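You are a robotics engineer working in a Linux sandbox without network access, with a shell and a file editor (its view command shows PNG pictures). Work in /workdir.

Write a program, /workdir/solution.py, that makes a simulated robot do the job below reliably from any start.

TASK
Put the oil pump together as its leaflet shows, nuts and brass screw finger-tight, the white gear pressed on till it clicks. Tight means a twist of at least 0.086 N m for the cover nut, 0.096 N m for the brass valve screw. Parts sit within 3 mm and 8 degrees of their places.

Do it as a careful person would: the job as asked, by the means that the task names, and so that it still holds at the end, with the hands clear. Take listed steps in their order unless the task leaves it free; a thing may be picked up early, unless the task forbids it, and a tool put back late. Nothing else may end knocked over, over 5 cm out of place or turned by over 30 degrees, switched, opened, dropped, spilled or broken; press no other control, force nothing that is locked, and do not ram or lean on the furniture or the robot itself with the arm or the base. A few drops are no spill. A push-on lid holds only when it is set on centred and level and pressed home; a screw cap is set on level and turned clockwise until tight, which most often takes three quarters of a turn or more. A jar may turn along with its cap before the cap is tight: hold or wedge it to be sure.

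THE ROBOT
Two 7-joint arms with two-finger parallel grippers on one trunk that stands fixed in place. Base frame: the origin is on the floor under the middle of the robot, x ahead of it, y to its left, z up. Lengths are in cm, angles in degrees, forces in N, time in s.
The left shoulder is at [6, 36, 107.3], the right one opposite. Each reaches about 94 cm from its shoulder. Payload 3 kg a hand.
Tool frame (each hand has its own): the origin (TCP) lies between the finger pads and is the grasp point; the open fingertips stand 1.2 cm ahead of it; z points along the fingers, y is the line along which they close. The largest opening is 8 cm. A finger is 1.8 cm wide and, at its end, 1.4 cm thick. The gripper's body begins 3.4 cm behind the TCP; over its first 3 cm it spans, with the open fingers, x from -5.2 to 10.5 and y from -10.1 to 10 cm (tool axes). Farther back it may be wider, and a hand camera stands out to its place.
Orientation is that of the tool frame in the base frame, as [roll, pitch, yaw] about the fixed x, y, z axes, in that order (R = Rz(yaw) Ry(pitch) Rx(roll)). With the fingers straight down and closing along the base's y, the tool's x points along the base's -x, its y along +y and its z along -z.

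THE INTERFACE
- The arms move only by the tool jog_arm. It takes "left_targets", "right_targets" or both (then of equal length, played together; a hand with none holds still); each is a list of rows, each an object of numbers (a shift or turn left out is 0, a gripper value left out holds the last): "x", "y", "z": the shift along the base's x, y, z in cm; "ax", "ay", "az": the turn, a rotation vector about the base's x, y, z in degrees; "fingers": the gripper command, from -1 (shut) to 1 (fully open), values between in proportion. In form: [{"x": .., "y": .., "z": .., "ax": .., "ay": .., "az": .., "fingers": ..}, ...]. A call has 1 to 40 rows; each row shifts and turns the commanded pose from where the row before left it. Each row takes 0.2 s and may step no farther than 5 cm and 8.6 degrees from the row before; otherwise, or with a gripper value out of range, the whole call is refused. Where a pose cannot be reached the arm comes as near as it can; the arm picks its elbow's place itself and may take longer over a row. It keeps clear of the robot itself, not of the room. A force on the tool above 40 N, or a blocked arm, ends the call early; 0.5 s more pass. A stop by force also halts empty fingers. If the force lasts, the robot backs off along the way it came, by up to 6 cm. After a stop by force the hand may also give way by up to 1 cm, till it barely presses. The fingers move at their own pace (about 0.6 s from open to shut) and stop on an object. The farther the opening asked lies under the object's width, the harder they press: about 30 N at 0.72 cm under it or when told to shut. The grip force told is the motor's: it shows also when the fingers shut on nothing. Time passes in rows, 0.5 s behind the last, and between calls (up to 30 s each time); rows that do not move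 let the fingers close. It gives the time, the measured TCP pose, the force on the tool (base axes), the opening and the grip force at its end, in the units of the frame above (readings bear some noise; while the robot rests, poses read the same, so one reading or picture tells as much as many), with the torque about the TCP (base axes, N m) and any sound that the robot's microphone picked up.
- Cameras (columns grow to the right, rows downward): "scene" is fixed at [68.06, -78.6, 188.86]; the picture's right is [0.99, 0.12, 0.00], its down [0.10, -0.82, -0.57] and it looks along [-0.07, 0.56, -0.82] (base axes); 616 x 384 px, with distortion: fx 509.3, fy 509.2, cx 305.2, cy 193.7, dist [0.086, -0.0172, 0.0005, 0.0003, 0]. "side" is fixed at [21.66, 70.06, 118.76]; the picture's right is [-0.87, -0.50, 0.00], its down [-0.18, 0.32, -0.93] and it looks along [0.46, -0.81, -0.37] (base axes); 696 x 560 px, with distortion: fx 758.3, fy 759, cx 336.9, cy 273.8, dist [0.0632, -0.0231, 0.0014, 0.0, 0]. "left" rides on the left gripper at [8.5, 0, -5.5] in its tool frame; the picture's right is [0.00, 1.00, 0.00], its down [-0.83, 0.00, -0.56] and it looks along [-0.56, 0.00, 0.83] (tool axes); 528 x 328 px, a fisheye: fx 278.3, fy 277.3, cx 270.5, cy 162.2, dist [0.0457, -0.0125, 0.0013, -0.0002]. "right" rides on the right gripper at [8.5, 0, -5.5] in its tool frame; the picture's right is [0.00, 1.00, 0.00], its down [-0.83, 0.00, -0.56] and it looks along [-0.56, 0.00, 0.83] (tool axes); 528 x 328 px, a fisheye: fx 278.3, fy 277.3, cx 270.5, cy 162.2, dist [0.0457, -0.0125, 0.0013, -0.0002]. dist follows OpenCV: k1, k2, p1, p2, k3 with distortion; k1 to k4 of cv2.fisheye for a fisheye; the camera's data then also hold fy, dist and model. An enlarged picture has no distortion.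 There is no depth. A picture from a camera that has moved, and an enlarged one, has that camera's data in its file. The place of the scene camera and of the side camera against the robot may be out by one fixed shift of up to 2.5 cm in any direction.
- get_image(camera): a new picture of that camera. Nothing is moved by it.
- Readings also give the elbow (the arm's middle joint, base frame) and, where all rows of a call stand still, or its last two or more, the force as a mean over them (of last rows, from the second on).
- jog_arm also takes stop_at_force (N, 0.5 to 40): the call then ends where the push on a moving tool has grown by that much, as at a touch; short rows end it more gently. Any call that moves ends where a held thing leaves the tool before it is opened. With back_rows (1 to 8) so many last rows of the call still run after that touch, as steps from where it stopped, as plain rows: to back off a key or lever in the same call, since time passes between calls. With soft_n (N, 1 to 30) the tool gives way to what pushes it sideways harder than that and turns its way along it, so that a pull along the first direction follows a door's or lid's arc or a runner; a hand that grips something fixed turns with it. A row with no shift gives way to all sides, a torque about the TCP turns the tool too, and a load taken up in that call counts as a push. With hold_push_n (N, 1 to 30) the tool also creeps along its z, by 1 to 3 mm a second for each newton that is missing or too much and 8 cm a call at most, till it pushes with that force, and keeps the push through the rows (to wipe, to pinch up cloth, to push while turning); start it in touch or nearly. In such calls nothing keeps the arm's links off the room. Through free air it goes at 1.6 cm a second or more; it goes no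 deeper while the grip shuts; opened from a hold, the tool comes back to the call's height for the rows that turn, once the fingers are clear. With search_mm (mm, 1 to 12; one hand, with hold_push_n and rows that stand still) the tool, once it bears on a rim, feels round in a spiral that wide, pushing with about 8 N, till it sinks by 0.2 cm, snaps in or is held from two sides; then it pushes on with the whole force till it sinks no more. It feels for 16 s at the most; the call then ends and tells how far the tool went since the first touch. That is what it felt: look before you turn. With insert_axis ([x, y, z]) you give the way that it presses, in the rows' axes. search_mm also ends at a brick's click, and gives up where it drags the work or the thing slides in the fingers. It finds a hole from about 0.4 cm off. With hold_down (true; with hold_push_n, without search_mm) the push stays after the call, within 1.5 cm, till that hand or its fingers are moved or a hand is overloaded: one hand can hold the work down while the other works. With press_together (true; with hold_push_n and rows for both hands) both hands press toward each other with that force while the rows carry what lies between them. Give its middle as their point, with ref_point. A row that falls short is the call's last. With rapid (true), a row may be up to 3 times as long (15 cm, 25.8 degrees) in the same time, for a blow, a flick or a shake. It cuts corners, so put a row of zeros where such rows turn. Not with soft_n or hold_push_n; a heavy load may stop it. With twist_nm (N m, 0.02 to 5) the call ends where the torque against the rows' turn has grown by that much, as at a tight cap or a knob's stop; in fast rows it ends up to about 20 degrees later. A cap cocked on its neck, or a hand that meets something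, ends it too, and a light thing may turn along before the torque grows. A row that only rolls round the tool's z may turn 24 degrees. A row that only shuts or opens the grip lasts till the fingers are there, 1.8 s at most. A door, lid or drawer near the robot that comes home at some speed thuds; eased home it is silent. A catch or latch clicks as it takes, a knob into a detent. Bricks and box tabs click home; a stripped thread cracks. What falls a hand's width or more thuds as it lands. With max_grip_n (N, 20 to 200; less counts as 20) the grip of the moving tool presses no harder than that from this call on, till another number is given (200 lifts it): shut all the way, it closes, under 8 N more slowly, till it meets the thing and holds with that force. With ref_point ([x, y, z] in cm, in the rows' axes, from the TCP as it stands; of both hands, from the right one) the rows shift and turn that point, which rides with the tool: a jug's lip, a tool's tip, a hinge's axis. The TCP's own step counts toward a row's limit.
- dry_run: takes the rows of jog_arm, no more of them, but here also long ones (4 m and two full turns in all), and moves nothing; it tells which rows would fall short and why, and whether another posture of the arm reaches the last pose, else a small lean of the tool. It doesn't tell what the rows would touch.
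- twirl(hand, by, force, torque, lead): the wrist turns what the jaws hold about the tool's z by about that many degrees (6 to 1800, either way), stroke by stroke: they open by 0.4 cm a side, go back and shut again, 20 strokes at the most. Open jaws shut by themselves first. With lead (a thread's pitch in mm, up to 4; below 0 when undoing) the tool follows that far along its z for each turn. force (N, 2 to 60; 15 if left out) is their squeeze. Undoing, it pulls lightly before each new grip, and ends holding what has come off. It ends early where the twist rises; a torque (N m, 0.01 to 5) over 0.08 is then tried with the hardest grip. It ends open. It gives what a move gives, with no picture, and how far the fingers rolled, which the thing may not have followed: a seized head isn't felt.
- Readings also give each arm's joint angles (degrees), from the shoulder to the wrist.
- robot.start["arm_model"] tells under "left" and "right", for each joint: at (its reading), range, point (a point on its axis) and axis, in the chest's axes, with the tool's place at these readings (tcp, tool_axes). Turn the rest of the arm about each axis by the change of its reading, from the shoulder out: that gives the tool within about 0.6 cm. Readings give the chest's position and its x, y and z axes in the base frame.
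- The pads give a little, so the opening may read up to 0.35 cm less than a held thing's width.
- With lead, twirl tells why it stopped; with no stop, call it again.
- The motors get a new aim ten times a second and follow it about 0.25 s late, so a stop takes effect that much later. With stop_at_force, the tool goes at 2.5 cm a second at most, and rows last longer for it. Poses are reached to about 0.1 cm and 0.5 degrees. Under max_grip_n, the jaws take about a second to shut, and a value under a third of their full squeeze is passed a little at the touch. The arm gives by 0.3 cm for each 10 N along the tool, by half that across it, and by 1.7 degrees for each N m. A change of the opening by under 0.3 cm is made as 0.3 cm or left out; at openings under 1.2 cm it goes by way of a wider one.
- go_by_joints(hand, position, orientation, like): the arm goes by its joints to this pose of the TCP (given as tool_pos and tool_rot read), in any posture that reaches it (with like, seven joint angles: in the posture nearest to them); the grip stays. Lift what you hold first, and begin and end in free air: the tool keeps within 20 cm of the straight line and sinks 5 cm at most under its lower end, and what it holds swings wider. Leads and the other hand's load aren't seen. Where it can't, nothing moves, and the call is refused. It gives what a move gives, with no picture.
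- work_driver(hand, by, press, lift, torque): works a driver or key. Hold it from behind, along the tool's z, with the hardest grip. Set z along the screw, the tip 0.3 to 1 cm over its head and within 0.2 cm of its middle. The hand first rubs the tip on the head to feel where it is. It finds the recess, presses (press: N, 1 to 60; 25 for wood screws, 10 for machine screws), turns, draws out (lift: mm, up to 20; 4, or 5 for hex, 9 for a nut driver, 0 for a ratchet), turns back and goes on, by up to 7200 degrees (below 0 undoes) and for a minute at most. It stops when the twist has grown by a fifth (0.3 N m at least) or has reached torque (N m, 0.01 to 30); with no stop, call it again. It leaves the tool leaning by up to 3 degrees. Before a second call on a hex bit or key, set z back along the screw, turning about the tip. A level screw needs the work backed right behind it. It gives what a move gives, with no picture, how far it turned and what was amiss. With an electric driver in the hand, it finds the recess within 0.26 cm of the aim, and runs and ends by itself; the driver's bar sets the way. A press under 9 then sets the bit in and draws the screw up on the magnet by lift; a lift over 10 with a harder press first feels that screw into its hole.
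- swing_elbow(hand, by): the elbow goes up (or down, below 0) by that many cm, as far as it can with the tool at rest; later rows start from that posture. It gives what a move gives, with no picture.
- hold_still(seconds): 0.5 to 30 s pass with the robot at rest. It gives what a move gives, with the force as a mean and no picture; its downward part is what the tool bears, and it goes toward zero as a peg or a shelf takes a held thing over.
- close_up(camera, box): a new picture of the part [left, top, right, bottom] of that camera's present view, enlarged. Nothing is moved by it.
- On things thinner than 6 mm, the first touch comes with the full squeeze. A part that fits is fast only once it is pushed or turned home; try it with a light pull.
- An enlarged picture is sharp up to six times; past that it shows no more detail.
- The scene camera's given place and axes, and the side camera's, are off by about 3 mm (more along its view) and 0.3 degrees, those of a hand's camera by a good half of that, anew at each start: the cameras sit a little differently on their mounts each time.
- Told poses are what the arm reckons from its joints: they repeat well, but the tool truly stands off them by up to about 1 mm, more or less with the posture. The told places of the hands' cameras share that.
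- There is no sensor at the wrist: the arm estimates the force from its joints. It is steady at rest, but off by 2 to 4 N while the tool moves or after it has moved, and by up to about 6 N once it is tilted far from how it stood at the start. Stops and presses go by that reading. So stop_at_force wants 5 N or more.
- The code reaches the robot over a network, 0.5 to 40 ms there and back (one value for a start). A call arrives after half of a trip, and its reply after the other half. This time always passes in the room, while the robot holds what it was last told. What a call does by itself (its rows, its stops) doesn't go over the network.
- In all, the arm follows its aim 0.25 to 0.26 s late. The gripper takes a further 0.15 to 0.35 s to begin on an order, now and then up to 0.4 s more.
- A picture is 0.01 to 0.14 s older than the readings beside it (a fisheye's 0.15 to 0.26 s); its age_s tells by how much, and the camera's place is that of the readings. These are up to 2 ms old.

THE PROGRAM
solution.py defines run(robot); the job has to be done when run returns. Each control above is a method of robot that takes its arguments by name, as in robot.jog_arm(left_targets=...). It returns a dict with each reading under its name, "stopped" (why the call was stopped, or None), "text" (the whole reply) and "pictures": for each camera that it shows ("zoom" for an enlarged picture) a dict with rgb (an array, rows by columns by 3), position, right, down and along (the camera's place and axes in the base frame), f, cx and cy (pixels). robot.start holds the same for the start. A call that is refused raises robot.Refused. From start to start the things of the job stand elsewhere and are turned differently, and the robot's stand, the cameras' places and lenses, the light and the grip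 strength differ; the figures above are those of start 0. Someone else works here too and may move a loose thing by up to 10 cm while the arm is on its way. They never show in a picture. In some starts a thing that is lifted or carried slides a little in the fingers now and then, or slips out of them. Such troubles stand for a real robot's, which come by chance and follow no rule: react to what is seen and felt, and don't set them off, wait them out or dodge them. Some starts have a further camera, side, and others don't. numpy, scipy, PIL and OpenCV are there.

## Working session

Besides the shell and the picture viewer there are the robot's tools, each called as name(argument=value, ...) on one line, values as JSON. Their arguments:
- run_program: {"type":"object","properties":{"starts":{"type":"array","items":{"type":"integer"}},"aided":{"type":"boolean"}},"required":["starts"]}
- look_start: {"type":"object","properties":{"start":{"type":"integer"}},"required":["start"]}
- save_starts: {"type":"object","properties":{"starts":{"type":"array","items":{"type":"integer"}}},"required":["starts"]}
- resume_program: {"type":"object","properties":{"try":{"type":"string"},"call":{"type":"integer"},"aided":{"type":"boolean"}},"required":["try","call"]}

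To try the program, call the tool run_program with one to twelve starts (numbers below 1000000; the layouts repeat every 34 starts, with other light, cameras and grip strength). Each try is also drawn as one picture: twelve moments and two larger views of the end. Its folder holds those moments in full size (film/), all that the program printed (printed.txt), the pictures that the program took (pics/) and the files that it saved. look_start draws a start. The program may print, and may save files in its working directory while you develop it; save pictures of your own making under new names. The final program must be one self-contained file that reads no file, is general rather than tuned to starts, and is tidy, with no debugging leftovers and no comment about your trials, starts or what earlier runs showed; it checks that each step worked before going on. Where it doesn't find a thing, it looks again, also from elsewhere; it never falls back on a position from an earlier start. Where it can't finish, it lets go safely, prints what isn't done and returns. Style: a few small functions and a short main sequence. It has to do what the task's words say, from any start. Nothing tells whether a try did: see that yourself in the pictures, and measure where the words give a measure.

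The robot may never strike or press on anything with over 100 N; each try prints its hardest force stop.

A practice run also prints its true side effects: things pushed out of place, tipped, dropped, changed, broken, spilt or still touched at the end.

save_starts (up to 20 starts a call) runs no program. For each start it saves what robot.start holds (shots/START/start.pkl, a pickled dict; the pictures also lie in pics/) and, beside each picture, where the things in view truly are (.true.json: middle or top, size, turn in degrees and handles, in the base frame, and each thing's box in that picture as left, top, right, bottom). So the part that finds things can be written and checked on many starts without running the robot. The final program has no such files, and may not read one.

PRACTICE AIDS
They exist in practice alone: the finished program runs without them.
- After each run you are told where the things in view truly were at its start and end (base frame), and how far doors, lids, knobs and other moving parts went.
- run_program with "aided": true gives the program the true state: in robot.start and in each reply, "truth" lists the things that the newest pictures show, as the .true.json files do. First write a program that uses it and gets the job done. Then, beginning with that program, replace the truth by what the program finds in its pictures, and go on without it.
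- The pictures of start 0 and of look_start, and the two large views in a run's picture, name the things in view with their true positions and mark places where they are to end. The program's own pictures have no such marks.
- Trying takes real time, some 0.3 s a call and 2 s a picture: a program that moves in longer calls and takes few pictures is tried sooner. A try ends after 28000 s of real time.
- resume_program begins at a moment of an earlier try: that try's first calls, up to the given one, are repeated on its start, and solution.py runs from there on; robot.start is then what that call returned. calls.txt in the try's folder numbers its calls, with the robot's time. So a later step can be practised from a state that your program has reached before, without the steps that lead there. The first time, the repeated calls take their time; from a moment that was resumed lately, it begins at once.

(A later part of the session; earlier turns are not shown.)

View /workdir/v/ends045.png

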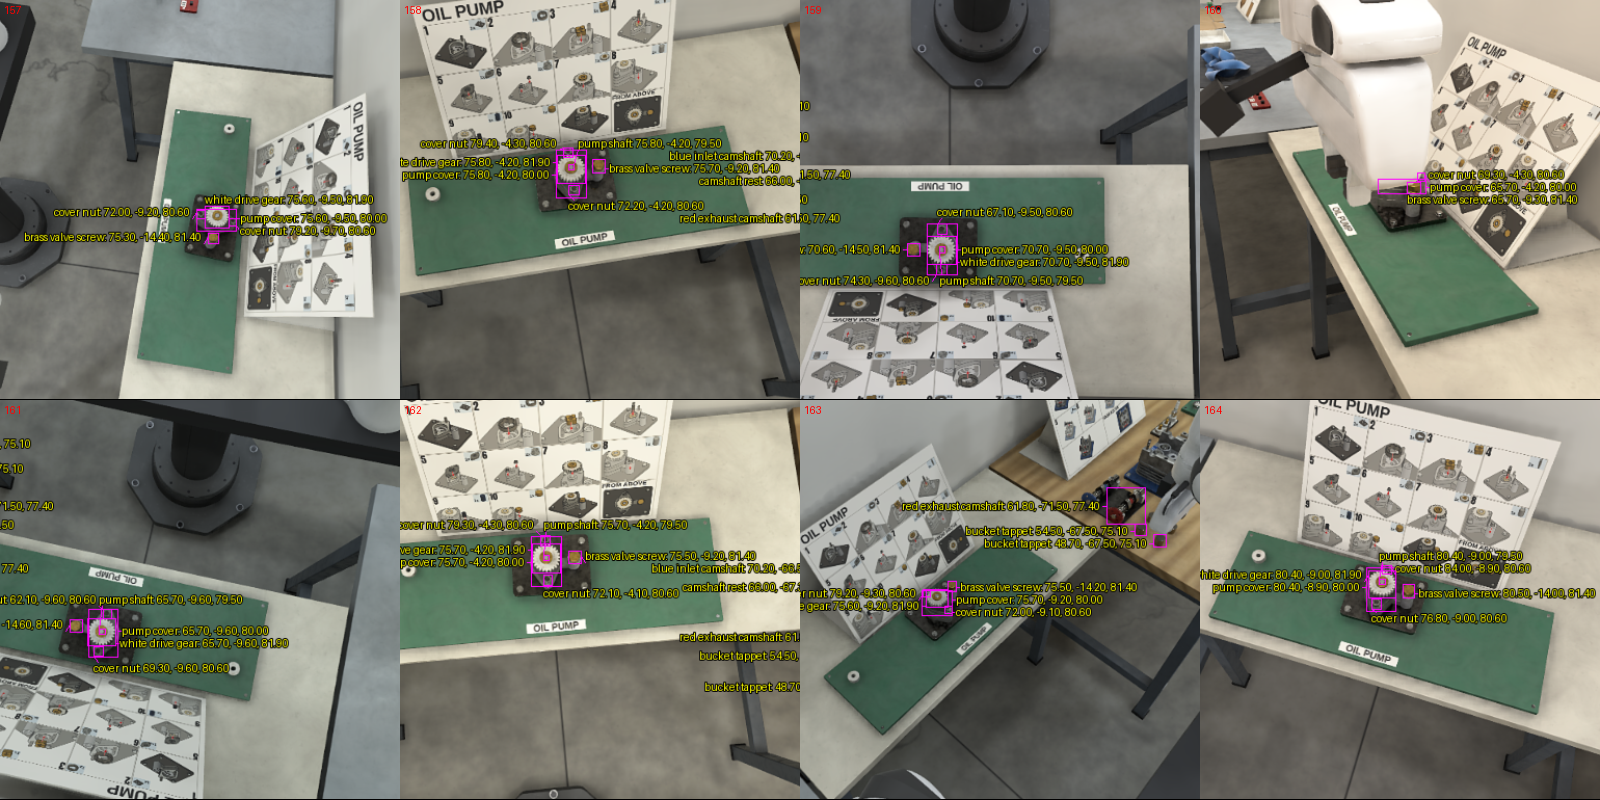

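```bash
cd /workdir; sed -n '1,8p;474,484p;1356,1425p' solution.py; python3 -m py_compile solution.py && echo compiles; cat runs/044_start{172,178,180,183,185,197,202,234}/printed.txt | cut -c1-130
```

```text
"""Puts the oil pump together, step by step as its leaflet shows.

The hand cameras find the parts by fitting their shapes to enlarged pictures. Each part is lined up by sight, lowered
by touch and seen to be on its seat. The gear is pressed on till it clicks; the nuts and the screw are turned till
they spread the jaws. After any trouble the bench is looked over anew and the step is tried again.
"""
from contextlib import suppress
from dataclasses import dataclass
        return .62 * np.degrees(np.arctan2(self.shape.prisms[0].radii.min(), self.shape.middle[2]))

    @property
    def down(self):
        """Whether, being in its place, it was last seen on its seat; the gear has to have been heard."""
        if self.shape is GEAR:
            return self.clicked
        return self.sinks or self.pose[2, 3] < self.seat[2] + (.1 if self.pitch else .3)

    def alike(self, T, near):
        """Of all poses in which the part looks as it does in T, the one nearest to another."""
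            hand.go(raised(hand.pose, 2), step=.5)
        raise Trouble(f'the {part.name} does not go in')

    def press(self, part):
        """Pushes the part on, a little more each time, till it clicks."""
        hand = self.hand
        for _ in range(18):
            stopped = not hand.move(raised(hand.aim, -.15), free=False)
            part.clicked = 'snap' in str(hand.reply.get('heard'))
            if stopped or part.clicked:
                break
        hand.move(hand.pose, free=False)
        if not part.clicked:
            raise Trouble(f'the {part.name} does not click')

    def turn(self, part, angle, **options):
        """Turns the nut or screw clockwise along its thread."""
        hand, body = self.hand, self.bench.body
        sunk = raised(part.pose, -min(part.pitch * angle / 360, part.pose[2, 3] - part.seat[2])) @ spin(-angle)
        hand.go(body @ sunk @ inv(body @ part.pose) @ hand.aim, free=False, max_grip_n=part.grip, **options)
        part.pose = sunk
        if hand.width < .75 * part.holds[0][1]:
            raise Trouble(f'the {part.name} is not between the fingers')

    def resists(self, part, angle):
        """Grips the flats and turns by small steps. Tells whether the part is so tight that it spreads the jaws,
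        which takes a twist of about 0.14 N m."""
        hand = self.hand
        hand.fingers(0, max_grip_n=part.grip)
        flats = hand.width
        if flats >= part.holds[0][1]:
            part.pose = part.pose @ spin(17)    # the jaws met its corners
            return False
        for step in np.diff(np.r_[0:angle - 5:20, angle]):
            before = part.pose
            self.turn(part, step)
            if hand.width > flats + .08:
                part.pose = before
                return True
        return False

    def measure(self, part, earlier=()):
        """Sees where the body is and how the part sits in it. Gives the picture and whether the part shows in it."""
        bench = self.bench
        view = self.look(carry(bench.place(part), part.shape.middle), 5)
        bench.find_body([view, *earlier], part)
        covers, view.covers = view.covers, view.covers[:1] + bench.things(part)
        guesses = [bench.body @ raised(part.pose, z - part.pose[2, 3]) @ spin(turned)
                   for z in (part.pose[2, 3], part.seat[2]) for turned in ((0, 20, -20) if part.pitch else (0,))]
        slack = (.03, .03, .3, .3, .3, 8) if part.pitch else (.07, .07, .3, 1, 1, 8)
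        fits = [refine(part.shape, T, [view], slack) for T in guesses]
        score, T = max(((agreement(part.shape, T, view), inv(bench.body) @ T) for T in fits), key=lambda fit: fit[0])
        view.covers = covers
        if score > .45:
            part.pose = pose((*part.seat[:2], T[2, 3])) @ spin(heading(T))
        return view, score > .45

    def draw_near(self, screw):
        """Slides the pump a little way toward the robot by its valve, unless a hand can stand upright over that."""
        bench, valve = self.bench, pose(carry(self.bench.body, (*VALVE, 0)))
        upright = valve @ tool_at((0, 0, TOWER + 2), 0)
        nearest = max(self.hands, key=lambda hand: hand.spare(upright))
        shift = (bench.first + 3.5 * unit(nearest.shoulder - bench.first) - bench.body[:3, 3]) * (1, 1, 0)
        if nearest.spare(upright) < 1 < np.linalg.norm(shift):
            tools = valve @ np.array([grip(TOWER - 1.3, *way) for way in product(range(-90, 91, 5), range(0, 36, 5))])
            tool = self.approach(screw, tools, 2.75, 4)
            self.hand.go(tool, step=.4, stop_at_force=8)
            self.hand.fingers(0, max_grip_n=200)
            self.hand.go(pose(shift) @ self.hand.pose, step=.25)
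            self.let_go()
compiles
The oil pump is assembled.
The oil pump is assembled.
inner rotor: the left hand was stopped: stopped in row 4 (left hand): the held thing left the tool; the commanded pose is now the 
The oil pump is assembled.
cover nut: the cover nut is not where it was
drive gear: the right hand was stopped: stopped in row 6 (right hand): the held thing left the tool; the commanded pose is now the
The oil pump is assembled.
relief plunger: the left hand was stopped: stopped in row 6 (left hand): the held thing left the tool; the commanded pose is now t
The oil pump is assembled.
cover nut: the cover nut is not where it was
cover nut: there is no way to take the cover nut
cover nut: there is no way to take the cover nut
cover nut: there is no way to take the cover nut
cover nut: there is no way to take the cover nut
cover nut: there is no way to take the cover nut
cover nut: there is no way to take the cover nut
cover nut: there is no way to take the cover nut
Not done: cover nut, drive gear, relief plunger, relief spring, valve screw
The oil pump is assembled.
cover nut: the cover nut is not where it was
cover nut: the pump body is not where it was
cover nut: the cover nut is not down on its seat
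The oil pump is assembled.
```

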